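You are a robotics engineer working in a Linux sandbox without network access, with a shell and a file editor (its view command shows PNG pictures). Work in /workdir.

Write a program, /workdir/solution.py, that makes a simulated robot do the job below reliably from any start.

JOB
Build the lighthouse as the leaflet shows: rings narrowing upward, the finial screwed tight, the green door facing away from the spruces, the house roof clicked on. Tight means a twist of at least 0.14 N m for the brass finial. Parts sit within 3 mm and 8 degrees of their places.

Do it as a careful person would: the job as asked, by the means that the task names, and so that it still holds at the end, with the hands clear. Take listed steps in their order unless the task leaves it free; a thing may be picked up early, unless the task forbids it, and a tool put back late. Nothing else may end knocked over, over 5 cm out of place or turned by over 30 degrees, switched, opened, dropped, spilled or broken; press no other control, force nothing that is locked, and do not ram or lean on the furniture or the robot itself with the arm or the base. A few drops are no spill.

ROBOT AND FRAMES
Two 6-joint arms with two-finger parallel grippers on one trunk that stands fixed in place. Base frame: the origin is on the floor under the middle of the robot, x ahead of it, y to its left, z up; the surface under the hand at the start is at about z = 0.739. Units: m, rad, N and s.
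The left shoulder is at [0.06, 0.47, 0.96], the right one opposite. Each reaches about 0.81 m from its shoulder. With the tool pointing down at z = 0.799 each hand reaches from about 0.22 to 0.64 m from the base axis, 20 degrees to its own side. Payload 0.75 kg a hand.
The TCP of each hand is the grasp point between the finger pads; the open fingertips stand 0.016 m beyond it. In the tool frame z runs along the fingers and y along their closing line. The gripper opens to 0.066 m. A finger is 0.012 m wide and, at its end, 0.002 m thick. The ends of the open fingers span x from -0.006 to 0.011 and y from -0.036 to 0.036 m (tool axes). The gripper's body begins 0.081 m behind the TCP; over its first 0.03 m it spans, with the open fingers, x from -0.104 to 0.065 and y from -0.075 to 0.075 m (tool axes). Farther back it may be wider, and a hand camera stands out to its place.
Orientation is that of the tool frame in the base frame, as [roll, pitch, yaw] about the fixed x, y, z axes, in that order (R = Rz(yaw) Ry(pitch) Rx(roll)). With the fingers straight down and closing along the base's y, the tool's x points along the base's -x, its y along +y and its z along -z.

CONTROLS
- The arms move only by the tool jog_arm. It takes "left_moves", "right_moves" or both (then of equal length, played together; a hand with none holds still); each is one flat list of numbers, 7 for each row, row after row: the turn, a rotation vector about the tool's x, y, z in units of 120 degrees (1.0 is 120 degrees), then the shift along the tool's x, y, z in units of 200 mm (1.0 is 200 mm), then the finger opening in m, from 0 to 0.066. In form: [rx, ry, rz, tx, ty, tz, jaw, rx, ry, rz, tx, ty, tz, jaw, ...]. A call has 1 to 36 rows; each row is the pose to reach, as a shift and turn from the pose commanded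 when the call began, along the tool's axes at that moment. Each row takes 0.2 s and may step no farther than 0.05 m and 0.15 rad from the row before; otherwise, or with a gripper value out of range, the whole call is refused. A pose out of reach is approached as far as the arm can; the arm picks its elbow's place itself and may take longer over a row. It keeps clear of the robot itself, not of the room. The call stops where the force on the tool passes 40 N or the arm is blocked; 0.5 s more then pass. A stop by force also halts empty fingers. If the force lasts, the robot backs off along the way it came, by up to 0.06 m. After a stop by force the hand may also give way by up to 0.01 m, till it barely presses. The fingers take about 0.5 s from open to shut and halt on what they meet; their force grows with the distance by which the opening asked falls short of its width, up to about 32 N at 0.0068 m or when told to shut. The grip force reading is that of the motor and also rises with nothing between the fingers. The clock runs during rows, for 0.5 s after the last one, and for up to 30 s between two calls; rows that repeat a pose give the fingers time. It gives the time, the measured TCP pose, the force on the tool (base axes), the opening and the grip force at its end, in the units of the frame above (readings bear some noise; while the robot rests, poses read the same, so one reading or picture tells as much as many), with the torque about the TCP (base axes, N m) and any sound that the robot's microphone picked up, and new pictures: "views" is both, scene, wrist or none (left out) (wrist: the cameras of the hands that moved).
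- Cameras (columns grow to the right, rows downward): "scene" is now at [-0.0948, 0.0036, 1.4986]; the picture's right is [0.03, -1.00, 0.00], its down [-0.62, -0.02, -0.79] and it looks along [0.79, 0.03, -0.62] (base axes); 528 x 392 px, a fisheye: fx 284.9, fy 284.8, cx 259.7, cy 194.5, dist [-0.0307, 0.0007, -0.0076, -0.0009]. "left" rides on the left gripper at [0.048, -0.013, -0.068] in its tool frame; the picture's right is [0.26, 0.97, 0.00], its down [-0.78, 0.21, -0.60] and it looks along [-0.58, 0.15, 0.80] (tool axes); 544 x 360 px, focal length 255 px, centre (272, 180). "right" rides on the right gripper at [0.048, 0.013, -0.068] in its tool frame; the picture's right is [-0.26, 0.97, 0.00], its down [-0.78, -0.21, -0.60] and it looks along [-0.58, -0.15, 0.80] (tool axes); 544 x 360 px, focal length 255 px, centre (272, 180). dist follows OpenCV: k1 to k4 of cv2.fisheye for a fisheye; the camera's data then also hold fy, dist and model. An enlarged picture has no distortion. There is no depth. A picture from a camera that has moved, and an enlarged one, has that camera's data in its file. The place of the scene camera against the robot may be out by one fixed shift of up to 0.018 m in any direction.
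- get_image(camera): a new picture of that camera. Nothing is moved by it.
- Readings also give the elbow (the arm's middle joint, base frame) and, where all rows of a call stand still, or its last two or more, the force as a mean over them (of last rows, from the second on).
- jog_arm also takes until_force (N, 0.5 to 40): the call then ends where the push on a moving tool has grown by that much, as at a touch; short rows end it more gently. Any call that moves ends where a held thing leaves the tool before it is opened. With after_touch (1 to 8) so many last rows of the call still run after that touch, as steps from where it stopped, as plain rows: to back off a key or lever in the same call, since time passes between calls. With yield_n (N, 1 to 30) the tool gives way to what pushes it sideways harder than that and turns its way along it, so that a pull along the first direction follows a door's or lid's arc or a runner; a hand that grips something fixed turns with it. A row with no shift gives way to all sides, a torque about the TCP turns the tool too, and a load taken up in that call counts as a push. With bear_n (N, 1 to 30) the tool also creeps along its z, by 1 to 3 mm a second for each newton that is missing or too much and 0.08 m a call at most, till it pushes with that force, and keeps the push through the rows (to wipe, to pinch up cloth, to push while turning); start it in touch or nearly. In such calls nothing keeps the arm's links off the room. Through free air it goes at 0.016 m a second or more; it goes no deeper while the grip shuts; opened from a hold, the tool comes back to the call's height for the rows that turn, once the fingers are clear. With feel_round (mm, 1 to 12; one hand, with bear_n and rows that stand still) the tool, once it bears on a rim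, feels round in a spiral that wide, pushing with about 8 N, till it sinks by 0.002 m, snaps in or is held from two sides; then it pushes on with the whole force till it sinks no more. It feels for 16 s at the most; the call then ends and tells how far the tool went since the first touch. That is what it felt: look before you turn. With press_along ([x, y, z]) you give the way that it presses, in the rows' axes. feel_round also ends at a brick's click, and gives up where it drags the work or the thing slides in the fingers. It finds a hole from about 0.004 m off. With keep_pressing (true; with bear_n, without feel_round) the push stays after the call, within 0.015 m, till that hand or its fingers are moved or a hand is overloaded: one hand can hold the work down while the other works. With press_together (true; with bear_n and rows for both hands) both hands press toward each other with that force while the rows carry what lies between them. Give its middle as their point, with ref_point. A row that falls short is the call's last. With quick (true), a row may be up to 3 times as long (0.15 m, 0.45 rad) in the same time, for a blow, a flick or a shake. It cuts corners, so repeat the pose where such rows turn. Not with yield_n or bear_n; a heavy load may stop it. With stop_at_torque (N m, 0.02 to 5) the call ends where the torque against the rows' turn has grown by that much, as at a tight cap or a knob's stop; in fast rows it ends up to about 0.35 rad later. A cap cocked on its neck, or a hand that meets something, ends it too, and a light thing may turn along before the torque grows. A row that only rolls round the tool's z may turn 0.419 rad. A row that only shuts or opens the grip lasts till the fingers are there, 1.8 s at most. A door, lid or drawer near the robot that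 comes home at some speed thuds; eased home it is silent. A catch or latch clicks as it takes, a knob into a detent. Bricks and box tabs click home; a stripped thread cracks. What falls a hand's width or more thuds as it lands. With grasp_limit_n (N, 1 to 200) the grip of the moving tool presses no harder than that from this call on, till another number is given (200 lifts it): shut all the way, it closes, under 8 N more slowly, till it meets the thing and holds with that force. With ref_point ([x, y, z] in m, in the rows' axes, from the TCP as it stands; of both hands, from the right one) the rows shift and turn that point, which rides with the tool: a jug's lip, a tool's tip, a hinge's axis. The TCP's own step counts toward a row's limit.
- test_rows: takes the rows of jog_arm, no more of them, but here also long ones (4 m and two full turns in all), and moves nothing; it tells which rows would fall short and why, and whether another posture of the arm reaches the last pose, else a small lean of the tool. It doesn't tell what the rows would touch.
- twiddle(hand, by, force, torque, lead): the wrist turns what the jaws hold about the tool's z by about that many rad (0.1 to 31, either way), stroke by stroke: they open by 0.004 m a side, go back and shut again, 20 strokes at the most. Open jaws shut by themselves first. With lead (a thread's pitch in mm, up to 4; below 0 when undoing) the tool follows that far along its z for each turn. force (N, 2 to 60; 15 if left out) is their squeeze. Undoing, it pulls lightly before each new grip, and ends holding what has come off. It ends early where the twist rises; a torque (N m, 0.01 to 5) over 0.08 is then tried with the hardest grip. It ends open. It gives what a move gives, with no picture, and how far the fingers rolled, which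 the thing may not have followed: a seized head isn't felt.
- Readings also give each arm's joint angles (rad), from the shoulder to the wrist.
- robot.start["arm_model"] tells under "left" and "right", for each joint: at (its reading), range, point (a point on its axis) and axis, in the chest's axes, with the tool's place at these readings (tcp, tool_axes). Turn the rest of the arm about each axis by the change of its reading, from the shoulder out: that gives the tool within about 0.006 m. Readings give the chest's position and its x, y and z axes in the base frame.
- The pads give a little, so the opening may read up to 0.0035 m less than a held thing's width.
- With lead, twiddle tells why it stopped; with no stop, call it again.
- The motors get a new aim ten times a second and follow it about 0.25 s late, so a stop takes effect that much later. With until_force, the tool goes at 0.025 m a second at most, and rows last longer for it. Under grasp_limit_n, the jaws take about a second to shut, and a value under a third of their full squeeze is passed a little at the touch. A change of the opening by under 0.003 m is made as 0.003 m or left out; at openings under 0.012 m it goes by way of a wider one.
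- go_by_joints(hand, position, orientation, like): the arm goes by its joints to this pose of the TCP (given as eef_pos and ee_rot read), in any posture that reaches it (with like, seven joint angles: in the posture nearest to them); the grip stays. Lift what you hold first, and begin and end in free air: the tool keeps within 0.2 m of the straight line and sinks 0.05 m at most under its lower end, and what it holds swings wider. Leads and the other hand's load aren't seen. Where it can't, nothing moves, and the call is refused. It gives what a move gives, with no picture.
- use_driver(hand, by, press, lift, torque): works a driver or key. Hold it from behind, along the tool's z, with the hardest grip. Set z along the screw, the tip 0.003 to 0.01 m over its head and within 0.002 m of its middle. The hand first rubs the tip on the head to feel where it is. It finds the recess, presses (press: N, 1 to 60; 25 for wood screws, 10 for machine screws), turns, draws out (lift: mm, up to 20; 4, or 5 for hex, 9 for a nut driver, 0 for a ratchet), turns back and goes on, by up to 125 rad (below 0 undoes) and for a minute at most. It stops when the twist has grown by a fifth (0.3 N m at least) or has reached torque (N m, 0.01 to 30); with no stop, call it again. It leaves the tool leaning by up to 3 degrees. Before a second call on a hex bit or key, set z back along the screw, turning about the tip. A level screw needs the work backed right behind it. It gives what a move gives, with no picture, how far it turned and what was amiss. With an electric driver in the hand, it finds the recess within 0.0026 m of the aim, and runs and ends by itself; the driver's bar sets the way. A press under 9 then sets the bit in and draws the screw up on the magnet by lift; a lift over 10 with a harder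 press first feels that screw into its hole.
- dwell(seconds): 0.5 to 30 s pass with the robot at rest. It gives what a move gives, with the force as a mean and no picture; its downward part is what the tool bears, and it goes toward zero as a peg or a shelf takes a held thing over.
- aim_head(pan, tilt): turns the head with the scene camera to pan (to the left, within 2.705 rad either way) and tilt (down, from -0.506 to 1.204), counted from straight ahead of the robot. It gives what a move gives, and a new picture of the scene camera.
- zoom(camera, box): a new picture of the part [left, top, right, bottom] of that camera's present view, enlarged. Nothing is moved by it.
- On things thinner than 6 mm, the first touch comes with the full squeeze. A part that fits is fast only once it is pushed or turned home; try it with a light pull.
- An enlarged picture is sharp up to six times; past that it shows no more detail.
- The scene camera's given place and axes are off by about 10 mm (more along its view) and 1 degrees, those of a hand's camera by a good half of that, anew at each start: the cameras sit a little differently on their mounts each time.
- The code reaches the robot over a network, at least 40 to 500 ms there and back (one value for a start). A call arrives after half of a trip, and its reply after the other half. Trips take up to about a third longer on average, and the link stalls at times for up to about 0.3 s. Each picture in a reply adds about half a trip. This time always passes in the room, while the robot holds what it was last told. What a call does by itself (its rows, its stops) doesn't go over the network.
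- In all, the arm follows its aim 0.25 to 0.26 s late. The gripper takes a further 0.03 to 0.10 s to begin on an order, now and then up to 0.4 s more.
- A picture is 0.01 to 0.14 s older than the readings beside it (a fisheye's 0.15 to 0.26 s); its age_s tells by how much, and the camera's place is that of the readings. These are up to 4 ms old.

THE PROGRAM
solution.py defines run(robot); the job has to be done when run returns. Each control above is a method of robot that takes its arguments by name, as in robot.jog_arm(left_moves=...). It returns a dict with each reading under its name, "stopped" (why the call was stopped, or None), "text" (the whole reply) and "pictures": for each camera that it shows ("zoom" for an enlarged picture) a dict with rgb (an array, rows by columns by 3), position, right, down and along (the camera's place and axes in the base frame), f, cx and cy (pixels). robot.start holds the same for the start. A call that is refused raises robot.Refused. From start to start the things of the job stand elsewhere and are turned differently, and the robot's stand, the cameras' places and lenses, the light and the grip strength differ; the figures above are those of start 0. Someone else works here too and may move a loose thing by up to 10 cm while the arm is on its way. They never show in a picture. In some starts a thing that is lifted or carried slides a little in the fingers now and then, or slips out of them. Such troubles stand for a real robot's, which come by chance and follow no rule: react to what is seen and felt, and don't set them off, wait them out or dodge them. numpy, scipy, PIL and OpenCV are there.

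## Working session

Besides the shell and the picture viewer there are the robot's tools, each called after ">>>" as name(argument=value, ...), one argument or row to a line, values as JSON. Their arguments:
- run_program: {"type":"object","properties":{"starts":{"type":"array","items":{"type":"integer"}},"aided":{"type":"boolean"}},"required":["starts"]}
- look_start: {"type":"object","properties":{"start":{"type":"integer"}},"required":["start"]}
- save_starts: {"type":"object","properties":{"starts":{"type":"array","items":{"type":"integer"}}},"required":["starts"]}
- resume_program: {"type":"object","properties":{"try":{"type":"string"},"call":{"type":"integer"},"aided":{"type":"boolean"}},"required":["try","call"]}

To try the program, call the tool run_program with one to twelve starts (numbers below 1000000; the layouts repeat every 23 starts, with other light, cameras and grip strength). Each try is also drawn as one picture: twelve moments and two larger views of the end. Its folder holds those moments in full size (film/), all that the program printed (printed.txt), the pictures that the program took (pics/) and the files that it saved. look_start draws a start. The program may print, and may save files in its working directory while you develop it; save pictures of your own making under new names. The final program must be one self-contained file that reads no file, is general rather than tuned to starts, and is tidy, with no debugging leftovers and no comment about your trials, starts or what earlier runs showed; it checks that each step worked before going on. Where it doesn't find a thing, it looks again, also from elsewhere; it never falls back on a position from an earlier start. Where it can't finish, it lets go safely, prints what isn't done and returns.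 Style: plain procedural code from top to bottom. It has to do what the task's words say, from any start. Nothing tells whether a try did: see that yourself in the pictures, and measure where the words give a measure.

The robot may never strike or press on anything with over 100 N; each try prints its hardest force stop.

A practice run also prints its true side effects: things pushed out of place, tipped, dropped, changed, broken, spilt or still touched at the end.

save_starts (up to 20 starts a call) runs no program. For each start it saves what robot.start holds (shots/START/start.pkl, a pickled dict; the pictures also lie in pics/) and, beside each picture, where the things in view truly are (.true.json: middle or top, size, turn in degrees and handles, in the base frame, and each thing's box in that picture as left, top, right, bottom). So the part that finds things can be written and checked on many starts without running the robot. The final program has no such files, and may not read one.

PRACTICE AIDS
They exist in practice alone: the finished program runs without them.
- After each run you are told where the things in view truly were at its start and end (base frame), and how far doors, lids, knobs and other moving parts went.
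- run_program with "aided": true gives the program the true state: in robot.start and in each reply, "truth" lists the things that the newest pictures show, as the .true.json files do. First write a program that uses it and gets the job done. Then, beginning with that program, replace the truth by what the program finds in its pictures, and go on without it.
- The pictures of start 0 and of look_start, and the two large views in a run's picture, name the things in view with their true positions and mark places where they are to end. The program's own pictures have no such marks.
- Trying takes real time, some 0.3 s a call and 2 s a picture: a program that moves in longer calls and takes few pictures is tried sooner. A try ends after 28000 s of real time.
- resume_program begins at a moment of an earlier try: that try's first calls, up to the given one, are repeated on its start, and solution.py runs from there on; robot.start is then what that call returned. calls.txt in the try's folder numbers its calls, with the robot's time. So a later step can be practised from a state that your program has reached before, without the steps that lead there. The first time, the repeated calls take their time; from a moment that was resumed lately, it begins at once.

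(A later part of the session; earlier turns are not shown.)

```bash
cd /workdir && cat src/52_parts.py src/55_calibrate.py
```

```text
# ---------------------------------------------------------------- finding the parts


def slabs(w):
    """Pose, outline and height of the ledge and the mats."""
    return [(w.ledge, LEDGE_RIM, DECK * MM), *((T, PAD_RIM, MAT_THICKNESS * MM) for T in w.mats)]


def outside(rim, points):
    """How far points lie outside an outline."""
    return (points[:, :2] @ rim[:, :2].T + rim[:, 2]).max(1)


def grounded(w, part, T, eye):
    """The poses on the line of sight from eye through T at which a part can rest, by how little they cut into things."""
    ray = apply(T, part.middle) - eye
    foot = apply(T, part.shell)[:, 2].min() - w.table
    sinks = {0, part.socket} if T[2, 2] > 0.9 and part.name in PEGGED else {0}
    options = []
    for on, sink in [(None, 0), *itertools.product(range(3), sinks)]:
        level = 0 if on is None else slabs(w)[on][2] * w.size - sink
        U = shifted(T, ray * (level - foot) / ray[2])
        cut = 0
        for k, (slab, rim, top) in enumerate(slabs(w)):
            points = apply(inv(slab) @ U, part.middle[None] if k == on else part.shell)
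            beyond = outside(rim, points)
            cut = max(cut, beyond[0] if k == on else np.minimum(-beyond, top - points[:, 2]).max())
        options.append((cut, U))
    goal = goal_of(w, part)
    U = shifted(T, ray * ((goal[:2, 3] - eye[:2]) @ ray[:2] / (ray[:2] @ ray[:2]) - 1))
    if norm(apply(U, part.middle)[:2] - goal[:2, 3]) < 0.6 * part.radius and -0.02 < (U - goal)[2, 3] < entry(w, part) + 0.02:
        options = [option for option in options if not part.on_rod or norm((option[1] - goal)[:2, 3]) > 0.7 * part.radius]
        options += [(0, shifted(U, ray * (height - (U - goal)[2, 3]) / ray[2])) for height in {0, part.socket, max((U - goal)[2, 3], 0)}]
    options.sort(key=lambda option: option[0])
    return [U for cut, U in options if cut < options[0][0] + 4 * MM]


def screens(w, pic, part, T):
    """What may hide a part near T in a picture, with poses in the camera's frame."""
    eye, C = pic['camera'][:3, 3], inv(pic['camera'])
    ray = unit(apply(T, part.middle) - eye)
    near = [(other.mesh, other.T) for other in w.parts if other is not part and other.T is not None
            and norm(np.cross(apply(other.T, other.middle) - eye, ray)) < 0.07]
    return [*pic.get('screens', []), *((mesh, C @ U) for mesh, U in [(LEDGE, w.ledge), *((PAD, mat) for mat in w.mats), *near])]


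def fit_part(w, part, pics, T, tilt, height, reaches=(8, 5, 3), aside=6 * MM):
    """Fits a part to pictures, of which the last is trusted most; tilt, height and aside tell how far T may be off."""
    def moved(x):
        return nudged(T @ pose(p=part.middle), x) @ pose(p=-part.middle)

    sights = [dict(pic=pic, mesh=part.mesh, others=screens(w, pic, part, T), count=120,
                   place=lambda x, C=inv(pic['camera']), earlier=pic is not pics[-1]: C @ shifted(moved(x), earlier * x[6:]))
              for pic in pics]
    x = fit(sights, [aside, aside, height, tilt, tilt, 0.2] + [2 * MM] * 3, reaches)[0]
    score = 0.8 * part.radius * (T[2, 2] > 0.8)
    for s in sights:
        line, (alike, area) = s['line'], filling(s['pic'], part.mesh, s['place'](x), s['others'])
        score += (s['hit'] - 0.55).sum() * line['spacing'] * line['pixel'] + (alike - 0.9) * area / (5 * MM)
        support = s['support'] * min(1, 3 * line['share']) * min(1, alike / 0.7)
    return SimpleNamespace(T=moved(x), support=support, score=score, sights=sights)


def lookalikes(part, T):
    """T and the poses in which the part has nearly the same outline."""
    turns = CUBE_TURNS if len(part.turns) == 1 else [about(0, 0), about(0, np.pi)]
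    return [T @ pose(R, part.middle - R @ part.middle) for R in turns]


def levelled(part, T):
    """T turned onto the nearest face of the part."""
    down = -T[2, :3]
    faces = np.array([-Z, *part.faces]) @ about(2, part.round * np.arctan2(down[1], down[0])).T
    return T @ pose(shortest_turn(faces[np.argmax(faces @ down)], down), part.middle) @ pose(p=-part.middle)


def slid(w, part, pic, T):
    """T moved a little along the table, to where it goes best with a picture."""
    U = pic['camera'] @ slide(pic, part.mesh, inv(pic['camera']) @ T, 7 * MM, 0, screens(w, pic, part, T), 8)[1]
    return on_ray(U, pic['camera'], T[2, 3])


def refine(w, part, pics, T):
    """The resting pose near T that explains the pictures best; flat on a face, unless it clearly leans."""
    eye = pics[0]['camera'][:3, 3]
    free = best_of(fit_part(w, part, pics, V, 0.15, MM) for U in grounded(w, part, T, eye) for V in (U, slid(w, part, pics[-1], U)))
    free = best_of(fit_part(w, part, pics, V, 0.15, MM) for U in lookalikes(part, free.T) for V in grounded(w, part, U, eye))
    flat = best_of(fit_part(w, part, pics, V, 1e-4, 0.7 * MM) for U in grounded(w, part, levelled(part, free.T), eye)
                   for V in (U, slid(w, part, pics[-1], U)))
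    return flat if flat.support > free.support - 0.04 and flat.score > 0.8 * free.score else free


def attitudes(part, effort):
    """Turns to try for a part: upright; then on each of its faces; then any."""
    any_way = [about(2, spin) @ about(1, tilt) @ Z for tilt in np.arange(20, 180, 20) * DEG
               for spin in ([0] if part.round else np.arange(0, 360 / len(part.turns), 45) * DEG)]
    for down in ([-Z], [face for face in part.faces if face[2] > -0.99], any_way)[effort]:
        count = int(1 + 19 * abs(down[0])) if part.round else (24, 24, 16)[effort]
        for heading in np.arange(count if effort or part.round else count // len(part.turns)) * 2 * np.pi / count:
            yield about(2, heading) @ shortest_turn(down, -Z)


def explained(w, pic):
    """The pixels that show the fingers or known parts, and the paints of the ledge and the leaflet."""
    C = inv(pic['camera'])
    canvas = np.full(pic['rgb'].shape[:2], 255, np.uint8)
    for mesh, T in [*pic.get('screens', []), *((part.mesh, C @ part.T) for part in w.parts if part.T is not None)]:
        paint_map(pic, mesh, T, canvas)
    return canvas != 255, paint_map(pic, LEDGE, C @ w.ledge, paint_map(pic, leaflet_mesh(*w.leaflet), C))


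def seeds(w, pic, paint, known, count):
    """Points over the table where a picture shows patches of a paint that nothing known explains."""
    if paint == WIRE:
        shown = np.minimum(cv2.morphologyEx(pic['tone'][2], cv2.MORPH_BLACKHAT, np.ones((7, 7))), 0.6) * 3
    else:
        shown = likeness(pic['tone'], paint) * (1 - (known[1] == STONE) * likeness(pic['tone'], STONE))
    taken = cv2.dilate(np.uint8(known[0] | (known[1] == (SHADE if paint >= WHITE else BRASS))), np.ones((5, 5)))
    shown, points = top_view({**pic, 'rgb': np.pad((shown * (1 - taken))[3:-3, 3:-3], 3)}, w.table + 0.025)
    blob = (cv2.GaussianBlur(shown, (0, 0), 4 if paint >= WHITE else 2.2) - cv2.GaussianBlur(shown, (0, 0), 16)) * w.tabletop
    out = []
    while len(out) < count and blob.max() > 0.08:
        out.append(points.reshape(-1, 3)[blob.argmax()])
        blob[norm(points - out[-1], axis=2) < 0.024] = 0
    return out


def search(w, part, pic, seed, effort):
    """The likeliest poses of a part round a seed."""
    C, eye = inv(pic['camera']), pic['camera'][:3, 3]
    others = screens(w, pic, part, pose(p=seed))
    others = [other for other in others if hidden(apply(C, seed + 0.02 * np.array([X, -X, Y, -Y])), *other).any()]
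    tries = sorted((slide(pic, part.blurred, C @ pose(R, seed - R @ part.middle), 0.01 + part.radius / 2, 0, others, 9)
                    for R in attitudes(part, effort)), key=lambda tried: -tried[0])
    return [fit_part(w, part, [pic], T, 0.2, 2 * MM, (10, 6, 4, 3)) for score, rough in tries[:4 + effort] if score > 0.2
            for T in grounded(w, part, pic['camera'] @ rough, eye)]


def is_new(pic, known, part, T):
    """Whether a fair share of a part at T lies outside the pixels that are known."""
    return sample(np.float32(known[0]), project(pic, apply(T, part.shell[None] * 0.8 + 0.2 * part.middle))).mean() < 0.6


def was_missed(part, T):
    """Whether a hand has looked for the part at T in vain."""
    return any(norm(apply(T - U, part.middle)) < 0.012 for U in part.missed)


def find_parts(w, pic, wanted=None):
    """Looks in a picture for the parts whose place is unknown, for a wanted one also round its goal; the clearest are taken first."""
    pic['tone'] = tone(pic['rgb'])
    offers = []
    for effort, enough in enumerate((0.8, 0.75, 0.55)):
        missing = {part.name: part for part in w.parts if part.T is None}
        known = explained(w, pic)
        spots = {paint: seeds(w, pic, paint, known, 2 + 2 * sum(paint in part.paints for part in w.parts if part.T is None))
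                 for paint in {paint for part in missing.values() for paint in part.paints}}
        offers += [(part.name, found) for part in missing.values() for paint in part.paints for seed in spots[paint]
                   for found in search(w, part, pic, seed, effort)]
        if wanted and wanted.T is None:
            offers += [(wanted.name, found) for height in (0, wanted.socket)
                       for found in search(w, wanted, pic, apply(goal_of(w, wanted), wanted.middle + height * Z), effort)]
        for name, found in sorted(offers, key=lambda offer: -offer[1].score):
            part = next((part for part in [wanted, *w.parts] if part and part.name == name and part.T is None), None)
            if part and found.support > enough - 0.1 and found.score > 0 and is_new(pic, known, part, found.T):
                found = refine(w, part, [pic], found.T)
                if found.support > max(enough, 0.8 * was_missed(part, found.T)) and is_new(pic, known, part, found.T):
                    part.T, part.seen, part.found, part.effort = found.T, [pic], found, effort
                    known = explained(w, pic)


def review(w, pic):
    """Finds the mats anew if they have moved, and forgets the places of the parts that a picture from the head does not show there."""
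    C = inv(w.head)
    things = [(LEDGE, C @ w.ledge), *((part.mesh, C @ part.T) for part in w.parts if part.T is not None)]
    for k, mat in enumerate(w.mats):
        found = fit_flat(pic, PAD, mat, others=things)
        if found.score < 0.6:
            found = best_of([found, fit_mat(pic, find_mats(pic, w.ledge)[k])])
        w.mats[k] = found.T
    w.furniture = furniture(w)
    for part in w.parts:
        if part.T is not None and not (part.done and part.on_rod):
            found = fit_part(w, part, [pic], part.T, 0.02, MM, (5, 3))
            if found.support < (0.4 if part.done else 0.55) and found.sights[0]['line']['share'] > 0.5:
                part.T, part.done = None, False


# ---------------------------------------------------------------- calibration


def finger_screen(arm, gap):
    return fingers_mesh(gap), inv(arm.mount)


def find_mount(arm, pics):
    """Corrects the place of a hand's camera by where it sees the open fingers."""
    mesh, T = finger_screen(arm, WIDE)
    given = arm.mount
    shift = np.median([(inv(slide(dict(pic), mesh, T, 16 * MM, 32 * MM)[1]) - given)[:3, 3] for pic in pics[::4]], axis=0)
    sights = [dict(pic=pic, mesh=mesh, count=60, place=lambda x: inv(nudged(given, x))) for pic in pics]
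    arm.mount = nudged(given, fit(sights, [6 * MM] * 3 + [0.006] * 3, (12, 8, 5, 3), [*shift, 0, 0, 0])[0])


def calibrate(w, rounds):
    """Makes the cameras, the arms' flaws and the places of ledge and mats agree with all pictures.

    rounds holds, for each hand, where the ledge stood and the pictures taken by head and hand meanwhile.
    """
    spreads = dict(height=[0.012], size=[0.03], things=[0.02, 0.02, 0.05] * 4, scene=[0.015] * 6,
                   **{hand: [2 * MM] * 3 + [0.006] * 3 + list(FLAWS) for hand in HANDS})
    sigma = np.concatenate(list(spreads.values()))
    at = dict(zip(spreads, np.split(np.arange(len(sigma)), np.cumsum([len(v) for v in spreads.values()]))))
    things = [*w.mats, *(ledge for ledge, _ in rounds)]

    def thing(k, x):
        return scaled(shifted(level_nudge(things[k], x[at['things']][3 * k:]), Z * x[0]), 1 + x[1])

    def mount(hand, x):
        return nudged(w.arms[hand].mount, x[at[hand]])

    def camera(pic, x):
        if 'hand' not in pic:
            return nudged(w.head, x[at['scene']])
        return true_pose(pic['hand'], pic['angles'], x[at[pic['hand']]][6:]) @ mount(pic['hand'], x)

    sights = []
    for ledge, (_, pics) in enumerate(rounds, 2):
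        for pic in pics:
            own, screens = at[pic.get('hand', 'scene')], []
            if 'hand' in pic:
                screens = [finger_screen(w.arms[pic['hand']], pic['gap'])]
                sights.append(dict(pic=pic, mesh=screens[0][0], free=own[:6], count=60,
                                   place=lambda x, pic=pic: inv(mount(pic['hand'], x))))
            for k, mesh in ((0, PAD), (1, PAD), (ledge, LEDGE)):
                sights.append(dict(pic=pic, mesh=mesh, others=screens, free=[0, 1, *at['things'][3 * k:3 * k + 3], *own],
                                   count=250 if mesh is LEDGE else 100,
                                   place=lambda x, pic=pic, k=k: inv(camera(pic, x)) @ thing(k, x)))
    x = fit(sights, sigma, (44, 28, 16, 10, 6, 4, 3))[0]
    w.mats, w.ledge, w.head = [thing(0, x), thing(1, x)], thing(3, x), nudged(w.head, x[at['scene']])
    w.size, w.table = w.ledge[2, 2], w.ledge[2, 3]
    for hand, arm in w.arms.items():
        arm.flaws, arm.mount = x[at[hand]][6:], mount(hand, x)
    return [s['support'] for s in sights if s['mesh'] is LEDGE]


def view_poses(w, room, arm, point, distance, margin):
    """Joint angles, with margin to spare all round, from which a hand's camera sees point past the fingers."""
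    bearing = np.arctan2(*(point - SHOULDER[arm.hand])[1::-1])
    heading, lean, roll = np.array(list(itertools.product((-40, 0, 40), (0, 25, 50), (0, -45, 45, -90, 90, -150, 150)))).T * DEG
    T = tool(point, bearing + heading, lean, roll)
    T = shifted(T, -T[:, :3, :3] @ apply(arm.mount, distance * unit(Z - 0.25 * Y)))
    q = joints_for(arm.hand, T)
    q = q[(leeway(q) > 0.1) & (T[:, 2, 3] > w.table + 0.11 + margin)]
    return q[clearance(w, room, arm.hand, q, WIDE, enough=margin) >= margin]


def hand_picture(w, arm):
    picture = w.robot.get_image(camera=arm.hand)['pictures'][arm.hand]
    return dict(prepare(picture, arm.gain), hand=arm.hand, angles=arm.angles, gap=arm.gap, camera=arm.tcp @ arm.mount,
                screens=[finger_screen(arm, arm.gap)])


def look_round(w, arm):
    """Pictures of the ledge and of the arm's own mat, from postures that differ as much as they can, well away from the rod."""
    berth = lathe([(0, 0), (100, 0), (100, ROD_TOP), (0, ROD_TOP)], BRASS, ROD)
    room = cKDTree(np.concatenate([w.furniture, apply(w.ledge, shell(berth['V'], 5 * MM))]))
    shots = []
    for T, count in ((w.ledge, 8), (w.mats[HANDS.index(arm.hand)], 4)):
        options = np.concatenate([view_poses(w, room, arm, T[:3, 3], distance, 0.045) for distance in (0.24, 0.31, 0.38)])
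        chosen = [options[0]]
        while len(chosen) < count:
            chosen.append(options[norm((options[:, None] - chosen) * [3, 2, 2, 1, 1, 0.5], axis=2).min(1).argmax()])
        for q in sorted(chosen, key=lambda q: q[5], reverse=bool(shots)):
            travel(w, arm, q, room)
            shots.append(hand_picture(w, arm))
    park(w, arm)
    return shots


def get_bearings(w):
    """Surveys the table and calibrates both arms against it."""
    for arm in w.arms.values():
        park(w, arm)
    w.robot.aim_head(pan=0.0, tilt=0.9)
    note(w, w.robot.dwell(seconds=1.0))
    scene, rounds = find_furniture(w, survey(w)), []
    for arm in w.arms.values():
        shots = look_round(w, arm)
        while watch_ledge(w) > 3 * MM:
            scene = find_furniture(w, survey(w))
            shots = look_round(w, arm)
        find_mount(arm, shots)
        gain = np.median([stone_gain(pic, inv(pic['camera']) @ w.ledge) for pic in shots[:8]], axis=0)
        arm.gain = gain / gain[1]
        rounds.append((w.ledge, [scene, *(dict(pic, rgb=pic['rgb'] * np.float32(arm.gain)) for pic in shots)]))
    w.supports = calibrate(w, rounds)
    scene = scene_picture(w)
    w.leaflet = find_leaflet(scene, w.ledge)
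    w.tabletop = find_tabletop(scene, w.leaflet)
    w.furniture = furniture(w)
    w.parts = new_kit(w.size)
    find_parts(w, scene)
```

```bash
cd /workdir && cat src/60_plan.py src/70_handle.py
```

```text
# ---------------------------------------------------------------- choosing grasps

HOVER = 0.018
LEAST_STROKE = 6  # steps of 15 degrees by which the hand must be able to turn the finial


def grasps_of(grips, size):
    """Poses of the tool in a part's frame, the width that each holds, and a cost for holding less firmly."""
    poses, widths, costs = [], [], []
    for (axis, width, height, reluctance), side, pitch, (depth, higher) in itertools.product(
            grips, (1, -1), np.arange(-150, 180, 7.5), ((5, 0), (11, 0), (11, 2.5), (11, 5), (11, 8), (13, 0))):
        up = X if axis[2] else Z
        R = np.column_stack([np.cross(side * axis, -up), side * axis, -up]) @ about(1, pitch * DEG)
        poses.append(pose(R, (height * size * Z + higher * up - R @ [3.3, 0, depth]) * MM))
        widths.append(width * size * MM)
        costs.append(reluctance + 0.12 * higher + 0.004 * depth ** 2 + 0.5 * (pitch / 90) ** 2 + 0.06 * max(0, width * size - 48))
    return np.array(poses), np.array(widths), np.array(costs)


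def goal_of(w, part):
    """A part's place: on the ledge, or on the house as this really stands."""
    if part.base and part.base.done and not part.on_rod:
        T = part.base.T
        return pose(shortest_turn(T[:3, 2], Z) @ T[:3, :3], apply(T, part.seat - part.base.seat))
    return scaled(w.ledge, 1 / w.size) @ pose(p=part.seat)


def entry(w, part):
    """How far above its place a part comes clear of its socket or the rod."""
    return ROD_TOP * MM * w.size - part.seat[2] if part.on_rod else part.socket


def is_threaded(w, part, T):
    """Whether a part at T may be on the rod or in its socket."""
    off = (T - goal_of(w, part))[:3, 3]
    return norm(off[:2]) < part.radius and off[2] < entry(w, part)


def way_in(T, rise):
    """Tool poses at a grasp T, backed off from it along the fingers, and raised over it."""
    backed = [shifted(T, -back * T[..., :3, 2]) for back in (0, 0.012, 0.028, 0.05)]
    return np.stack(backed + [shifted(T, share * rise * Z) for share in (0.2, 0.45, 0.7, 1)], -3)


def station(w, part, T, rise=0.04, toll=0.0, seat=None):
    """A pose of a part, with a first estimate of what each hand, grasp and turn of it costs there."""
    tools = T @ part.turns @ part.grasps[:, None]
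    corners = np.array([(x, y, z) for x, half, z in ((-112, 25, -97), (65, 4, -62), (0, 75, -72)) for y in (-half, half)]) * MM
    clear = (tools[..., 2, :3] @ corners.T).min(-1) + tools[..., 2, 3] > w.table + 5 * MM
    costs = np.full((2, *clear.shape), np.inf)
    for cost, hand in zip(costs, HANDS):
        q = joints_for(hand, way_in(tools[clear], rise)[:, [0, 3, 5, 7]])
        spare = leeway(q).min(1)
        strain = 6 * np.maximum(0.4 - spare, 0) ** 2 + 0.08 * (q[:, 0, 3] ** 2 + 0.3 * q[:, 0, 5] ** 2)
        cost[clear] = np.where(spare > 0, toll + strain + 0.5 * (1 + tools[clear][:, 2, 2]), np.inf)
    if seat and seat.name == 'finial':
        costs = np.max([np.roll(costs, k, -1) for k in range(LEAST_STROKE + 1)], 0)
    return SimpleNamespace(T=T, rise=rise, seat=seat, costs=costs.reshape(-1, len(part.turns)), checked=set())


def leg_of(part, stop, choice):
    """The hand, the grasp's number and the tool's pose for the cheapest turn of a choice."""
    hand, k = divmod(choice, len(part.grasps))
    return HANDS[hand], k, stop.T @ part.turns[stop.costs[choice].argmin()] @ part.grasps[k]


def check(w, room, part, stop, choice):
    """Adds to the costs of a choice at a station for coming close to things; tells whether it was checked before."""
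    known = True
    while (choice, (spin := stop.costs[choice].argmin())) not in stop.checked and np.isfinite(stop.costs[choice, spin]):
        hand, k, T = leg_of(part, stop, choice)
        q = joints_for(hand, way_in(T, stop.rise))
        free = clearance(w, room, hand, q[:1], part.openings[k], enough=0.008)[0]
        if free > 0.5 * MM:
            free = clearance(w, room, hand, q, part.openings[k], enough=0.008).min()
        stop.costs[choice, spin] += 1.5 * MM / free - 0.15 if free > 0.5 * MM and leeway(q).min() > 0 else np.inf
        stop.checked.add((choice, spin))
        known = False
    return known


def cheapest_chain(w, room, part, start, rests, goals):
    """The cheapest series of legs (choice, from, to) that brings a part from start to a goal by way of up to two rests."""
    stops = [start, *rests, *goals]
    table = np.array([stop.costs.min(1) for stop in stops])
    while True:
        reached, trail, best = np.where(np.arange(len(stops)) == 0, 0, np.inf), [], (np.inf,)
        for legs in range(1, 4 if rests else 2):
            taking = reached[:, None] + table
            putting = taking.min(0) + np.tile(part.costs, 2) + table
            reached = putting.min(1)
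            trail.append((taking.argmin(0), putting.argmin(1)))
            end = len(stops) - len(goals) + reached[-len(goals):].argmin()
            best = min(best, (reached[end], legs, end))
            reached[-len(goals):] = np.inf
        if np.isinf(best[0]):
            return np.inf, []
        chain, end = [], best[2]
        for sources, choices in trail[:best[1]][::-1]:
            chain.insert(0, (choices[end], sources[choices[end]], end))
            end = chain[0][1]
        ends = [(choice, k) for choice, *pair in chain for k in pair]
        if all([check(w, room, part, stops[k], choice) for choice, k in ends]):
            return best[0], [(choice, stops[a], stops[b]) for choice, a, b in chain]
        for choice, k in ends:
            table[k, choice] = stops[k].costs[choice].min()


def free_spots(w, part):
    """Points on the table and near the edges of the mats where a part can be set down with room round it."""
    grid = np.stack(np.meshgrid(np.arange(0.29, 0.6, 0.01), np.arange(-0.5, 0.5, 0.01), w.table), -1).reshape(-1, 3)
    things = [apply(other.T, other.shell) for other in w.parts if other is not part and other.T is not None]
    room = cKDTree(np.concatenate([w.leaflet, *things])[:, :2]).query(grid[:, :2])[0]
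    for k, (T, rim, top) in enumerate(slabs(w)):
        beyond = outside(rim, apply(inv(T), grid))
        on_mat = (beyond < -0.6 * part.radius - 0.012) & (k > 0)
        room = np.where(on_mat, room, np.minimum(room, beyond))
        grid[on_mat, 2] += top * w.size
    crowding = 4 * np.maximum(part.radius + 0.045 - room, 0) + (room < part.radius + 0.012)
    wishes = [(0.33, 0), (0.36, 0.25), (0.36, -0.25), *(apply(T, -0.1 * X)[:2] for T in w.mats)]
    return grid[np.unique([np.argmin(norm(grid[:, :2] - wish, axis=1) + crowding) for wish in wishes])]


def rests_for(w, part):
    """Stations at which a part can be set down and taken anew; a peg may stand in another's hole meanwhile."""
    rests = [station(w, part, goal_of(w, other), toll=2, seat=other) for other in w.parts
             if other is not part and not other.done and other.seat[2] == part.seat[2] and part.round and not part.on_rod]
    for spot, face in itertools.product(free_spots(w, part), part.faces):
        rolls = part.round and abs(face[2]) < 0.9
        for heading in np.arange(0, 360, 30 if rolls or not part.round else 360) * DEG:
            R = about(2, heading) @ shortest_turn(face, -Z)
            T = pose(R, spot - R @ part.middle + Z * ((part.shell - part.middle) @ face).max())
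            rests.append(station(w, part, T, toll=1 + 0.5 * rolls))
    return rests


def goals_for(w, part):
    """Stations at a part's place; a part on the rod may be let go above it if the hand has no room."""
    return [station(w, part, shifted(goal_of(w, part), up * Z), entry(w, part) + HOVER - up, 50 * up, part)
            for up in (0, 0.01, 0.025, 0.045, 0.07, 0.1) if up == 0 or up < part.socket - 0.01]


def plan(w, part):
    """The cost and the legs of the best way to bring a part to its place; from near there, it is first lifted clear."""
    rise = max(0.04, is_threaded(w, part, part.T) * (entry(w, part) + HOVER - (part.T - goal_of(w, part))[2, 3]))
    room, start, goals = obstacles(w, part), station(w, part, part.T, rise), goals_for(w, part)
    cost, chain = cheapest_chain(w, room, part, start, [], goals)
    if cost > 6:
        cost, chain = cheapest_chain(w, room, part, start, rests_for(w, part), goals)
    return cost, chain


def hardest_first(w, group):
    """Parts whose order is free, sorted by what each would cost if it came last."""
    costs = []
    for part in group:
        later = SimpleNamespace(**vars(w))
        later.parts = [SimpleNamespace(**{**vars(other), 'T': goal_of(w, other), 'done': True})
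                       if other is not part and k < len(group) else other for k, other in enumerate(w.parts)]
        cost = 0 if part.T is None else plan(later, part)[0]
        costs.append(min(cost, 50) + 10 * norm(goal_of(w, part)[:3, 3] - SHOULDER['right']))
    return [group[k] for k in np.argsort(costs)[::-1]]


# ---------------------------------------------------------------- taking parts and putting them down


def locate(w, part):
    """Looks for a part that is not where it was, from the head and then from the hands."""
    watch_ledge(w)
    pic = scene_picture(w)
    review(w, pic)
    find_parts(w, pic, part)
    for arm in w.arms.values():
        for x, y in ((0.62, 0.08), (0.68, 0.25), (0.65, 0.45), (0.4, 0.45), (0.4, 0.15)):
            if part.T is None:
                options = view_poses(w, obstacles(w), arm, np.array([x, y * SIDE[arm.hand], w.table]), 0.27, 0.03)
                for q in sorted(options, key=lambda q: (links(arm.hand, q)[0] @ arm.mount)[2, 2])[:1]:
                    travel(w, arm, q)
                    find_parts(w, hand_picture(w, arm), part)
        park(w, arm)
    if part.T is None:
        raise Mishap('it is nowhere to be seen')


def inspect(w, arm, part):
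    """Corrects the pose of a part by a picture from the hand; if that fails again where the head clearly sees it, the head is trusted."""
    found = refine(w, part, [*part.seen, hand_picture(w, arm)], part.T)
    if found.support > 0.5:
        part.T = found.T
    elif not was_missed(part, part.T):
        part.missed.append(part.T)
        part.T = None
        raise Mishap('it is not where it was')


def opening(w, room, hand, T, least):
    """How far to open the fingers with the tool at T: wider than the least, as far as there is room."""
    q = joints_for(hand, way_in(T, 0)[:4])
    gaps = np.minimum(least + np.array([16, 12, 8, 4, 0]) * MM, WIDE)
    return max(gaps, key=lambda gap: min(clearance(w, room, hand, q, gap).min(), (gap - least) / 2 + 4 * MM))


def take(w, part):
    """Picks a part up in the way that suits its next station; returns the arm and that station."""
    for looks in range(3):
        chain = plan(w, part)[1]
        if not chain:
            part.missed.append(part.T)
            part.T = None
            raise Mishap('no grasp leads to its place')
        choice, start, stop = chain[0]
        hand, k, T = leg_of(part, start, choice)
        arm, before = w.arms[hand], joints_for(hand, shifted(T, -0.05 * T[:3, 2]))
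        looked = looks == 2 or looks and np.abs(before - arm.q).max() < 0.3
        park(w, w.arms[HANDS[hand == 'left']])
        arm.jaw = opening(w, obstacles(w, part), hand, T, part.openings[k]) if looked else WIDE
        travel(w, arm, before)
        if looked:
            break
        inspect(w, arm, part)
    reach_in(w, arm, T)
    part.T, part.seen = None, []
    grip(w, arm, 0.0)
    if abs(arm.gap + 1.5 * MM - part.widths[k]) > 5 * MM:
        let_go(w, arm, part.openings[k])
        raise Mishap('the grasp missed')
    hold(arm, part, inv(part.grasps[k]))
    arm.release = part.openings[k]
    onward(w, arm, [0.015 * Z], 0.003)
    onward(w, arm, [(start.rise - 0.015) * Z], 0.008)
    return arm, stop


def reach_in(w, arm, T):
    """Moves the open fingers, ever more slowly, along their length to T."""
    for back, step in ((0.025, 0.008), (0.012, 0.005), (0.005, 0.003), (0, 0.003), (0, 0.003), (0, 0.003)):
        if norm((arm.tcp - T)[:3, 3]) > 2 * MM:
            move(w, arm, shifted(T, -back * T[:3, 2]), step)


def hold(arm, part, H):
    arm.held, arm.load = H, np.pad(apply(H, part.shell[::8]), ((0, 0), (0, 1)))


def let_go(w, arm, least):
    """Opens the fingers and draws them back."""
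    relax(w, arm)
    arm.held, arm.load = None, NO_LOAD
    grip(w, arm, opening(w, obstacles(w), arm.hand, arm.tcp, least))
    move(w, arm, shifted(arm.tcp, -0.05 * arm.tcp[:3, 2]), 0.005)


def look_in_hand(w, arm, part, pic):
    """Corrects how the hand holds a part, which may have slid or swung between the fingers."""
    def tried(H):
        sight = dict(pic=pic, mesh=part.mesh, others=others, place=lambda x: C @ pose(turn(x[3:]), x[:3]) @ H)
        x = fit([sight], [3 * MM, MM, 3 * MM, 0.03, 0.1, 0.03], (20, 12, 8, 5, 3))[0]
        return SimpleNamespace(score=sight['support'], H=arm.mount @ sight['place'](x), sights=[sight])

    C, others = inv(arm.mount), screens(w, pic, part, arm.tcp @ arm.held)
    found = tried(arm.held)
    if found.score < 0.7:
        swung = best_of(tried(arm.mount @ slide(pic, part.mesh, C @ pose(about(1, swing)) @ arm.held, 8 * MM, 8 * MM, others, 8)[1])
                        for swing in np.linspace(-0.75, 0.75, 7))
        found = swung if swung.score > found.score + 0.08 else found
    if found.score > 0.3:
        R = shortest_turn(arm.held[:3, 2], found.H[:3, 2]) @ arm.held[:3, :3] if part.round else found.H[:3, :3]
        hold(arm, part, pose(R, found.H[:3, 3]))
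    return found


def look_at_seat(w, arm, part, pic, seat):
    """The small shift and turn by which the place of seat seems to differ, to this hand in this posture, from where it is known to be."""
    def seeming(x):
        return nudged(pose(p=arm.tcp[:3, 3]), x) @ pose(p=-arm.tcp[:3, 3])

    C = inv(pic['camera'])
    marks = [(MAST, w.ledge)] * seat.on_rod + [(base.mesh, base.T) for base in [seat.base] if base and base.done]
    things = [(part.mesh, arm.tcp @ arm.held), *((other.mesh, other.T) for other in w.parts if other.done)]
    sights = [dict(pic=pic, mesh=mesh, others=[*pic['screens'], *((other, C @ U) for other, U in things if other is not mesh)],
                   place=lambda x, T=T, k=k: C @ seeming(x) @ level_nudge(T, x[3 + 3 * k:] * (k > 0)))
              for k, (mesh, T) in enumerate([*marks, (LEDGE, w.ledge)])]
    x = fit(sights, [1.5 * MM] * 3 + [0.008] * 3 + [0.7 * MM, 0.7 * MM, 0.005] * len(marks), (14, 8, 5, 3))[0]
    if np.concatenate([[1] * 10, *(s['hit'] for s in sights)]).mean() < 0.3:
        raise Mishap('the ledge is not where it was')
    return SimpleNamespace(change=seeming(x), sights=sights)


def find_stop(w, arm, part, stop):
    """The station, as planned if it can be, and the turn there that suit the way in which the part is really held."""
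    def stations():
        if stop:
            yield station(w, held, stop.T, stop.rise, seat=stop.seat)
            yield from goals_for(w, held)
        yield from sorted(rests_for(w, held), key=lambda rest: rest.costs[choice].min() + 9 * bool(rest.seat))

    held = SimpleNamespace(**{**vars(part), 'grasps': inv(arm.held)[None], 'openings': [arm.release]})
    room, choice = obstacles(w), HANDS.index(arm.hand)
    for option in stations():
        check(w, room, held, option, choice)
        if np.isfinite(option.costs[choice].min()):
            return option, part.turns[option.costs[choice].argmin()]
    raise Mishap('it cannot be put down as it is held')


def give_of(arm):
    """How far (m) the tool gives way to each newton from below."""
    return jacobian(arm.hand, arm.q)[:, 2] ** 2 @ GIVE


def lower(w, arm, floor, limit, stride=2.5):
    """Lowers the tool, by about stride newtons at a time, until it is at the level floor or the force reads limit."""
    for _ in range(20):
        if arm.tcp[2, 3] < floor or arm.force[2] > limit or w.clicked:
            break
        onward(w, arm, [-np.clip(stride * give_of(arm), 1.5 * MM, 2 * stride * MM) * Z])
    return arm.tcp[2, 3] < floor


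def approach(w, arm, T, heights):
    """Comes down to just above T with all joints running one way; returns the force that friction alone shows."""
    for height in heights:
        move(w, arm, shifted(T, height * MM * Z), 0.003)
    return min(arm.force[2], 1.5 + 3 * MM / give_of(arm))


def enter(w, arm, T, tries):
    """Seeks the socket whose rim the held part would touch with the tool at T.

    Each try comes down a little farther in or out and, if it meets the rim, sweeps from side to side.
    Returns the force that friction alone shows, or None.
    """
    outward, sideways = about(2, arm.q[0]).T[:2] * MM
    for k, offset in enumerate(tries):
        friction = approach(w, arm, shifted(T, offset * outward), (6, 2.5) if k else (12, 6, 2.5))
        if lower(w, arm, T[2, 3] - 3 * MM, friction + 2):
            return friction
        onward(w, arm, np.outer([2.5, -5, 2.5], sideways), MM)
        if lower(w, arm, T[2, 3] - 3 * MM, friction + 3):
            return friction
        move(w, arm, shifted(T, 0.012 * Z))


def put(w, arm, part, stop):
    """Brings the held part to a station, or to any rest, and sets it down or into its socket."""
    w.clicked = False
    stop, spin = find_stop(w, arm, part, stop)
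    travel(w, arm, withdrawn(arm.hand, joints_for(arm.hand, shifted(stop.T @ spin @ inv(arm.held), stop.rise * Z)), 0.04, 0.03))
    for tries in ((0, 0.8, -0.8), (0, 1.5, -1.5, 0.5), (-0.5, 2.3, -2.3, 1, -1, 3.2, -3.2), (0, 1, -1)):
        pic = hand_picture(w, arm)
        look_in_hand(w, arm, part, pic)
        if stop.seat:
            look_at_seat(w, arm, part, pic, stop.seat)
        stop, spin = find_stop(w, arm, part, stop)
        travel(w, arm, joints_for(arm.hand, shifted(stop.T @ spin @ inv(arm.held), stop.rise * Z)))
        if insert(w, arm, part, stop, spin, tries) if stop.seat else set_down(w, arm, stop.T @ spin @ inv(arm.held)):
            break
        onward(w, arm, [(stop.T[2, 3] + stop.rise - (arm.tcp @ arm.held)[2, 3]) * Z], 0.004)
    else:
        raise Mishap('it does not go in')
    let_go(w, arm, arm.release)
    part.T = (goal_of(w, stop.seat) if stop.seat else stop.T) @ spin
    return stop


def set_down(w, arm, T):
    lower(w, arm, T[2, 3] - MM, approach(w, arm, T, (12, 4)) + 1.5)
    return True


def insert(w, arm, part, stop, spin, tries):
    """Puts the held part into its socket or on the rod; tells whether it is in."""
    pic = hand_picture(w, arm)
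    look_in_hand(w, arm, part, pic)
    goal = look_at_seat(w, arm, part, pic, stop.seat).change @ goal_of(w, stop.seat) @ spin
    home, rim = (goal @ pose(p=height * Z) @ inv(arm.held) for height in (0, part.socket))
    if part.name == 'finial':
        return screw_on(w, arm, part, goal)
    friction = enter(w, arm, rim, tries)
    if friction is None:
        return False
    if part.on_rod:
        if not lower(w, arm, rim[2, 3] - 8 * MM, friction + 5):
            return False
        grip(w, arm, 0.0, 8)
        way = goal[:3, 2] * ((home + stop.T - goal_of(w, part) - links(arm.hand, arm.aim)[0])[2, 3] + 2 * MM)
        onward(w, arm, [way], 0.006)
        return True
    if part.name == 'roof':
        lower(w, arm, home[2, 3] - 7 * MM, friction + 29, 4)
        part.fast = w.clicked
        return part.fast
    lower(w, arm, home[2, 3] - 4 * MM, friction + 5, 4)
    look_in_hand(w, arm, part, hand_picture(w, arm))
    return sits(part, arm.tcp @ arm.held, goal, 7 * MM, 12 * DEG)


def sits(part, T, goal, within=3 * MM, askew=None):
    """Whether a part at T is at goal."""
    off = inv(goal) @ T
    angle = angle_between(off[:3, 2], Z) if part.round else min(norm(turn_vector(off @ spin)) for spin in part.turns)
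    return norm(apply(off, part.middle) - part.middle) < within and angle < (askew or (4 if len(part.turns) == 1 else 7) * DEG)


def confirm(w, arm, part):
    """Checks with two cameras that a part sits in its place."""
    close = hand_picture(w, arm)
    park(w, arm)
    watch_ledge(w)
    pics = [close, scene_picture(w, apply(part.T, part.middle))]
    found = best_of(fit_part(w, part, pics, T, 0.06, 5 * MM, aside=0.25 * MM) for T in (lookalikes(part, part.T) if not part.round else [part.T]))
    part.done = part.fast and max(s['support'] for s in found.sights) > 0.55 and sits(part, found.T, goal_of(w, part))
    part.T = found.T if part.done else None
    return found
```

```bash
cd /workdir && cat src/75_screw.py src/89_world.py; echo ------; cat exp/head.py exp/fin1.py exp/nofin.py mk.sh ed.py
```

```text
# ---------------------------------------------------------------- the finial


def stroke_for(w, arm, part, goal):
    """The grasp, the starting turn and the angle of the best stroke: long, with the fingers leaning little and clear of the dome."""
    room, best = obstacles(w, part), (-np.inf,)
    for grasp, width, cost in zip(part.grasps, part.widths, part.costs):
        lean = angle_between(grasp[:3, 2], -Z)
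        if width == part.widths[0] and lean < 62 * DEG:
            q = joints_for(arm.hand, goal @ part.turns @ grasp)
            good = (leeway(q) > 0.03) & (np.abs(q - np.roll(q, 1, 0)).max(1) < 0.9)
            steps = np.cumprod([np.roll(good, k) for k in range(13)], 0).sum(0) - 1
            spin = np.argmax(steps - 0.1 * np.abs(np.roll(q[:, 3:], 6, 0)).sum(1))
            score = 8 * np.log(max(steps[spin], 0.1)) - 6 * lean - cost
            if score > best[0] and clearance(w, room, arm.hand, q[spin - np.arange(max(steps[spin], 0) + 1)], width).min() > 2.2 * MM:
                best = score, grasp, part.turns[spin], steps[spin] * 15 * DEG
    return best[1:]


def swing(w, arm, axis, angle, sink=0.0, step=0.012, **options):
    """Turns the tool clockwise about the upright line through a point while it sinks."""
    T = shifted(links(arm.hand, arm.aim)[0], -axis)
    share = np.linspace(0, 1, 25)
    drive(w, arm, joints_for(arm.hand, pose(about(2, -angle * share), axis - np.outer(share, sink * Z)) @ T), step, **options)


# ---------------------------------------------------------------- the job


def new_world(robot):
    w = SimpleNamespace(robot=robot, arms={hand: new_arm(hand, robot.start) for hand in HANDS}, table=0.739, furniture=None, parts=[],
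                        clicked=False, lens=robot.start['pictures']['scene'])
    note(w, robot.start)
    return w


def recover(w, part):
    """Gently sets down what a hand still holds and takes both arms out of the way."""
    for arm in w.arms.values():
        arm.pace = PACE / 3
        for attempt in range(4):
            try:
                if arm.held is not None and attempt < 2 and not is_threaded(w, part, arm.tcp @ arm.held):
                    put(w, arm, part, None)
                elif arm.held is not None:
                    let_go(w, arm, arm.release)
                park(w, arm)
                break
            except (Mishap, w.robot.Refused) as trouble:
                print(f'{arm.hand} arm: {trouble}')
        arm.pace = PACE
    watch_ledge(w)


def mount(w, part):
    """Works at a part until it sits in its place."""
    for _ in range(8):
        try:
            if part.T is None:
                locate(w, part)
                part.done = part.fast and sits(part, part.T, goal_of(w, part))
            if not part.done:
                arm, stop = take(w, part)
                if put(w, arm, part, stop).seat is part:
                    confirm(w, arm, part)
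        except (Mishap, w.robot.Refused) as trouble:
            print(f'{part.name}: {trouble}')
            recover(w, part)
        if part.done:
            break


def build(w):
    for part in w.parts:
        if not part.done and (part.base is None or part.base.done):
            mount(w, part)


def run(robot):
    w = new_world(robot)
    get_bearings(w)
    w.parts[:6] = hardest_first(w, w.parts[:6])
    build(w)
------


import pickle, time, os, sys, traceback, builtins
cv2.setNumThreads(1)
np.set_printoptions(linewidth=200, suppress=True, precision=1)
CAP = [1500, 4200, 2]; LOG = []; TR = open('trace.txt', 'a', buffering=1) if os.getcwd() != '/workdir' else None; T0 = time.time(); SHORT = []
def tr(*a): builtins.print(len(LOG) - 1, *a, file=TR)
def print(*a): tr('PRINT', *a); SHORT.append(f'{len(LOG) - 1} ' + ' '.join(map(str, a))[:70])
def extra(r):
    return ' | '.join(l for l in r['text'].split('\n') if not l.startswith(('time_s', 'left_', 'right_', 'left joints', 'right joints', 'chest', 'head pan', 'taken', 'stops so')) and 'times; it has' not in l)
class Logged:
    def __init__(s, robot):
        s.r = robot; s.start = robot.start; s.Refused = robot.Refused; LOG.append(('start', {}, s.slim(robot.start), 0))
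    def slim(s, r):
        r = dict(r); r['pictures'] = {c: {k: v for k, v in p.items() if k != 'rgb'} for c, p in r.get('pictures', {}).items()}; return r
    def __getattr__(s, name):
        def f(**kw):
            t = time.time()
            if len(LOG) > CAP[0] or t - T0 > CAP[1] or sum('NOT DONE' in x for x in SHORT) >= CAP[2]: raise SystemError('cap')
            try: r = getattr(s.r, name)(**kw)
            except s.Refused as e: LOG.append((name, kw, dict(text='REFUSED ' + str(e), pictures={}), 0)); tr('REFUSED', name, e); raise
            LOG.append((name, kw, s.slim(r), time.time() - t))
            if extra(r): tr('   ~', name, extra(r)[:300])
            return r
        return f
def light(pic): return {k: (np.uint8(np.clip(v, 0, 255)) if k == 'rgb' else v) for k, v in pic.items() if isinstance(k, str) and k != 'tone'}
def save(w, name):
    seen = [p.seen for p in w.parts]
    for p in w.parts: p.seen = [1] * len(p.seen); p.found = None
    big = [{k: vars(p).pop(k) for k in ('mesh', 'blurred', 'shell', 'grasps', 'widths', 'costs')} for p in w.parts]
    pickle.dump({k: v for k, v in vars(w).items() if k not in ('robot', 'reply', 'furniture', 'lens')}, open(name, 'wb'))
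    for p, s, b in zip(w.parts, seen, big): p.seen = s; vars(p).update(b)
    if not os.path.exists('scene.pkl') and any(seen): pickle.dump((w.lens, light(next(s for s in seen[::-1] if s)[0])), open('scene.pkl', 'wb'))
def restore(robot, folder, call):
    w = SimpleNamespace(**pickle.load(open(f'{folder}/w{call}.pkl', 'rb')), robot=robot); w.furniture = furniture(w)
    w.lens, scene = pickle.load(open(f'{folder}/scene.pkl', 'rb')); scene['rgb'] = np.float32(scene['rgb']); fresh = new_kit(w.size)
    for p in w.parts:
        q = next(q for q in fresh if q.name == p.name and norm(q.seat[:2] - p.seat[:2]) < .005)
        vars(p).update({k: v for k, v in vars(q).items() if k not in ('T', 'seen', 'base', 'done')}); p.seen = [scene] * len(p.seen[:1])
    if robot: note(w, robot.start if 'left_eef_pos' in robot.start else robot.dwell(seconds=0.5))
    return w
IMS = []
def shot(sights, text):
    for pic in {id(s['pic']): s['pic'] for s in sights}.values():
        S = [s for s in sights if s['pic'] is pic]; uv = np.concatenate([s['line']['uv'] for s in S]); size = 240
        if len(uv): c = (uv.min(0) + uv.max(0)) / 2; half = (uv.max(0) - uv.min(0)).max() / 2 + 20
        else: c = np.array(pic['rgb'].shape[1::-1]) / 2; half = c[0]
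        k = size / 2 / half; A = np.array([[k, 0, size / 2 - k * c[0]], [0, k, size / 2 - k * c[1]]])
        im = cv2.warpAffine(pic['rgb'], A, (size, size), flags=cv2.INTER_LINEAR).clip(0, 255).astype(np.uint8)
        for s in S:
            for p, hh in zip(s['line']['uv'], s['hit']):
                q = A @ [*p, 1]; cv2.circle(im, (int(q[0] * 16), int(q[1] * 16)), 9, (0, 255, 255) if hh > 0.5 else (255, 0, 255), -1, cv2.LINE_AA, 4)
        cv2.putText(im, f'{len(LOG) - 1} {text}', (3, 14), 0, 0.42, (255, 255, 0), 1, cv2.LINE_AA); IMS.append((len(LOG) - 1, text, cv2.imencode('.jpg', im)[1]))
def diff(T, U, at=0 * Z): return f'{(apply(T, at) - apply(U, at)) / MM} {turn_vector(T @ inv(U)) / DEG}'
def wrap(name, before=None, after=None):
    f = globals()[name]
    def g(*a, **k):
        b = before(*a, **k) if before else None; r = f(*a, **k)
        if after: after(r, b, *a, **k)
        return r
    globals()[name] = g
def _mount(w, part): tr('=====', part.name, f'{time.time() - T0:.0f}s'); save(w, f'w{len(LOG) - 1}.pkl'); return len(LOG)
wrap('mount', _mount, lambda r, b, w, part: None if part.done else print('NOT DONE', part.name))
def _plan(r, b, w, part):
    d = ''
    for choice, a, b in r[1]:
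        h, k, A = leg_of(part, a, choice); B = leg_of(part, b, choice)[2]; d += f' g{k // 528}.{k % 6}{h[0]}{np.arccos(-A[2, 2]) / DEG * np.sign(A[2, 0]):.0f}>{np.arccos(-B[2, 2]) / DEG * np.sign(B[2, 0]):.0f}' + ('R' if b.seat is None else f'G{(b.T - goal_of(w, part))[2, 3] / MM:.0f}' if b.seat is part else 'H')
    tr('plan', part.name, f'{r[0]:.1f}', d)
wrap('plan', None, _plan)
def _refine(r, b, w, part, pics, T):
    if 'hand' in pics[-1]: tr('inspect', diff(r.T, T, part.middle), f'{r.support:.2f} tilt {np.arccos(min(r.T[2, 2], 1)) / DEG:.0f}'); shot(r.sights[-1:], f'insp {r.support:.2f}')
wrap('refine', None, _refine)
wrap('find_parts', lambda w, *a: [p for p in w.parts if p.T is None], lambda r, b, w, *a: [(tr('found', p.name, None if p.T is None else f'{p.T[:3, 3] / MM} tilt {np.arccos(min(p.T[2, 2], 1)) / DEG:.0f} {p.found.support:.2f}'), p.T is None or shot(p.found.sights, 'found ' + p.name)) for p in b])
wrap('grip', None, lambda r, b, w, arm, jaw, *a: tr('grip', jaw, a, f'gap {arm.gap / MM:.1f}', 'off', (inv(links(arm.hand, arm.aim)[0]) @ arm.tcp)[:3, 3] / MM, 'F', arm.force))
wrap('look_in_hand', lambda w, arm, *a: arm.held, lambda r, b, w, arm, part, pic: (tr('inhand', diff(arm.held, b, part.middle), f'{r.score:.2f}'), shot(r.sights, f'hand {r.score:.2f}')))
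wrap('look_at_seat', None, lambda r, b, w, arm, *a: (tr('seat', diff(r.change, np.eye(4), arm.tcp[:3, 3]), [(len(s['hit']), round(float(s['support']), 2)) for s in r.sights]), shot(r.sights, 'seat')))
REF = [np.eye(4)]
def _enter(w, arm, T, *a): REF[0] = T; tr('enter q', np.round(arm.q, 2).tolist(), f'give {give_of(arm) / MM:.2f}')
wrap('enter', _enter); wrap('set_down', _enter)
wrap('approach', None, lambda r, b, w, arm, T, h: tr('  appr', (arm.tcp - REF[0])[:3, 3] / MM, 'aim', (T - REF[0])[:2, 3] / MM, 'rot', turn_vector(arm.tcp @ inv(T)) / DEG, 'F', arm.force))
wrap('onward', None, lambda r, b, w, arm, s, *a: tr('  on', np.round(np.sum(s, 0)[2] / MM, 1), (arm.tcp - REF[0])[:3, 3] / MM, 'lag', round((arm.tcp - links(arm.hand, arm.aim)[0])[2, 3] / MM, 1), 'F', arm.force))
wrap('sits', None, lambda r, b, part, T, goal, *a: tr('sits', r, diff(T, goal, part.middle)))
wrap('watch_ledge', None, lambda r, b, w: r > .7 * MM and (print if r > 3 * MM else tr)(f'ledge moved {r / MM:.1f}'))
wrap('confirm', None, lambda r, b, w, arm, part: (tr('confirm', part.done, [round(float(s['support']), 2) for s in r.sights]), shot(r.sights, f'conf {part.done}'), part.done or print('unconfirmed', part.name)))
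wrap('calibrate', None, lambda r, b, w, *a: tr('calibrated', np.round(r, 2).tolist(), w.size, w.table, *[a.flaws * 1e3 for a in w.arms.values()]))
def guarded(body):
    def run(robot):
        try: body(Logged(robot))
        except Exception: tr(traceback.format_exc()); SHORT.append(traceback.format_exc()[-500:])
        pickle.dump(LOG, open('log.pkl', 'wb')); pickle.dump(IMS, open('ims.pkl', 'wb')); TR.flush()
        builtins.print(f'{len(LOG)} calls {time.time() - T0:.0f}s;', '; '.join(SHORT)[-900:])
    return run
run = guarded(run)
TRUE_S = np.array([0.974,0.981,1.006,1.0265,0.9547,1.0208,1.0129,0.9725,0.9552,1.0093,0.9785,1.0313])/1.0318
def which(w, among): return min(among, key=lambda s: abs(TRUE_S[s] - w.size))
def state(w, arm, text): tr(text, (arm.tcp - links(arm.hand, arm.aim)[0])[:3, 3] / MM, 'z', round((arm.tcp - REF[0])[2, 3] / MM, 1), 'rot', turn_vector(arm.tcp @ inv(links(arm.hand, arm.aim)[0])) / DEG, 'F', arm.force, 'M', np.round(arm.torque, 2).tolist(), f'roll {arm.torque @ arm.tcp[:3, 2]:.3f} gap {arm.gap / MM:.1f} grip', w.reply[arm.hand + '_grip_force'])
def height(w, part, goal):
    pic = scene_picture(w, apply(goal, part.middle), 14); arms = [(fingers_mesh(a.gap), inv(w.head) @ a.tcp) for a in w.arms.values()]; pic['screens'] = arms
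    f = best_of(fit_part(w, part, [pic], goal @ pose(p=h * MM * Z), 0.05, 3 * MM, aside=.25 * MM) for h in (0, 3, 6, 9))
    tr('height', diff(f.T, goal), f'{f.support:.2f}'); shot(f.sights, 'height'); return (f.T - goal)[2, 3]
def screw_on(w, arm, part, goal):
    w.goal = goal; save(w, f'w{len(LOG) - 1}.pkl'); print('saved'); st = which(w, (1, 6, 8, 11))
    rim = goal @ pose(p=part.socket * Z) @ inv(arm.held); REF[0] = rim; axis = goal[:3, 3]
    friction = approach(w, arm, rim, (12, 6, 2.5))
    lower(w, arm, rim[2, 3] - 12 * MM, friction + 2); height(w, part, goal)
    outward, sideways = about(2, arm.q[0]).T[:2] * MM
    onward(w, arm, np.outer([2, -4, 2], sideways), MM)
    lower(w, arm, rim[2, 3] - 12 * MM, friction + 3); height(w, part, goal); look_in_hand(w, arm, part, hand_picture(w, arm))
    grip(w, arm, 0.0, 10)
    for k in range(3): swing(w, arm, axis, 30 * DEG); state(w, arm, 'swing')
    h = height(w, part, goal); look_in_hand(w, arm, part, hand_picture(w, arm))
    let_go(w, arm, arm.release); h = height(w, part, goal); hand_picture(w, arm); save(w, f'w{len(LOG) - 1}.pkl'); print('saved')
    grasp, spin, angle = stroke_for(w, arm, part, goal); tr('stroke', angle_between(grasp[:3, 2], -Z) / DEG, angle / DEG, grasp[:3, 3] / MM)
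    if st == 11: grasp = pose(grasp[:3, :3], grasp[:3, 3] * Z)
    T = goal @ pose(p=h * Z) @ spin @ grasp; part.T = goal; REF[0] = goal @ spin @ grasp
    travel(w, arm, joints_for(arm.hand, shifted(T, 0.02 * Z))); part.T = None; arm.jaw = 0.033
    approach(w, arm, T, (8, 3, 0))
    if st == 11:
        for by, torque in ((3, .05), (6, .05), (6, .05), (12, .05), (12, .05), (3, .1), (3, .15), (3, .2), (3, .3), (3, .45), (3, .7)):
            r = note(w, w.robot.twiddle(hand=arm.hand, by=by, force=12, torque=torque, lead=1.5)); state(w, arm, f'twiddle {by} {torque}'); height(w, part, goal)
    else:
        for force in [6] * int(4.5 * np.pi * 2 / angle) + [9, 12, 16, 22, 200]:
            relax(w, arm); grip(w, arm, 0.0, force); state(w, arm, 'gripped')
            for k in range(2): swing(w, arm, axis, angle / 2, 0.5 * MM, 0.025); state(w, arm, 'swing')
            relax(w, arm); grip(w, arm, 0.036); swing(w, arm, axis, -angle, -2 * MM, 0.04); h = height(w, part, goal)
            move(w, arm, goal @ pose(p=h * Z) @ spin @ grasp)
    raise SystemError('end')
def body(robot):
    w = new_world(robot); get_bearings(w); part = w.parts[-1]; part.base.T = goal_of(w, part.base); part.base.mesh = dict(part.base.mesh, V=part.base.mesh['V'] * .01); mount(w, part)
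run = guarded(body)
def screw_on(w, arm, part, goal):
    w.goal = goal; save(w, f'w{len(LOG) - 1}.pkl'); raise SystemError('finial')
#!/bin/bash
# mk.sh [exp] : build solution.py from src (+ exp/head.py + exp/NAME.py)
cd /workdir; cat src/*.py > solution.py
[ -n "$1" ] && cat exp/head.py $(for e in "$@"; do echo exp/$e.py; done) >> solution.py
python3 -c "import solution"
def sub(f,a,b,n=1):
    import glob; f=(glob.glob(f'/workdir/src/{f}*') or [f])[0]
    s=open(f).read(); assert s.count(a)>=1,(f,a); assert n==0 or s.count(a)==n,(f,a,s.count(a)); open(f,'w').write(s.replace(a,b))
def redef(name,new):
    """replace top-level function name by new text"""
    import glob,re
    for f in glob.glob('/workdir/src/*.py'):
        s=open(f).read(); m=re.search(r'^def %s\(.*?(?=^\S|\Z)'%name,s,re.S|re.M)
        if m: open(f,'w').write(s[:m.start()]+(new.strip('\n')+'\n\n\n' if new.strip() else '')+s[m.end():]); return
    raise KeyError(name)
```

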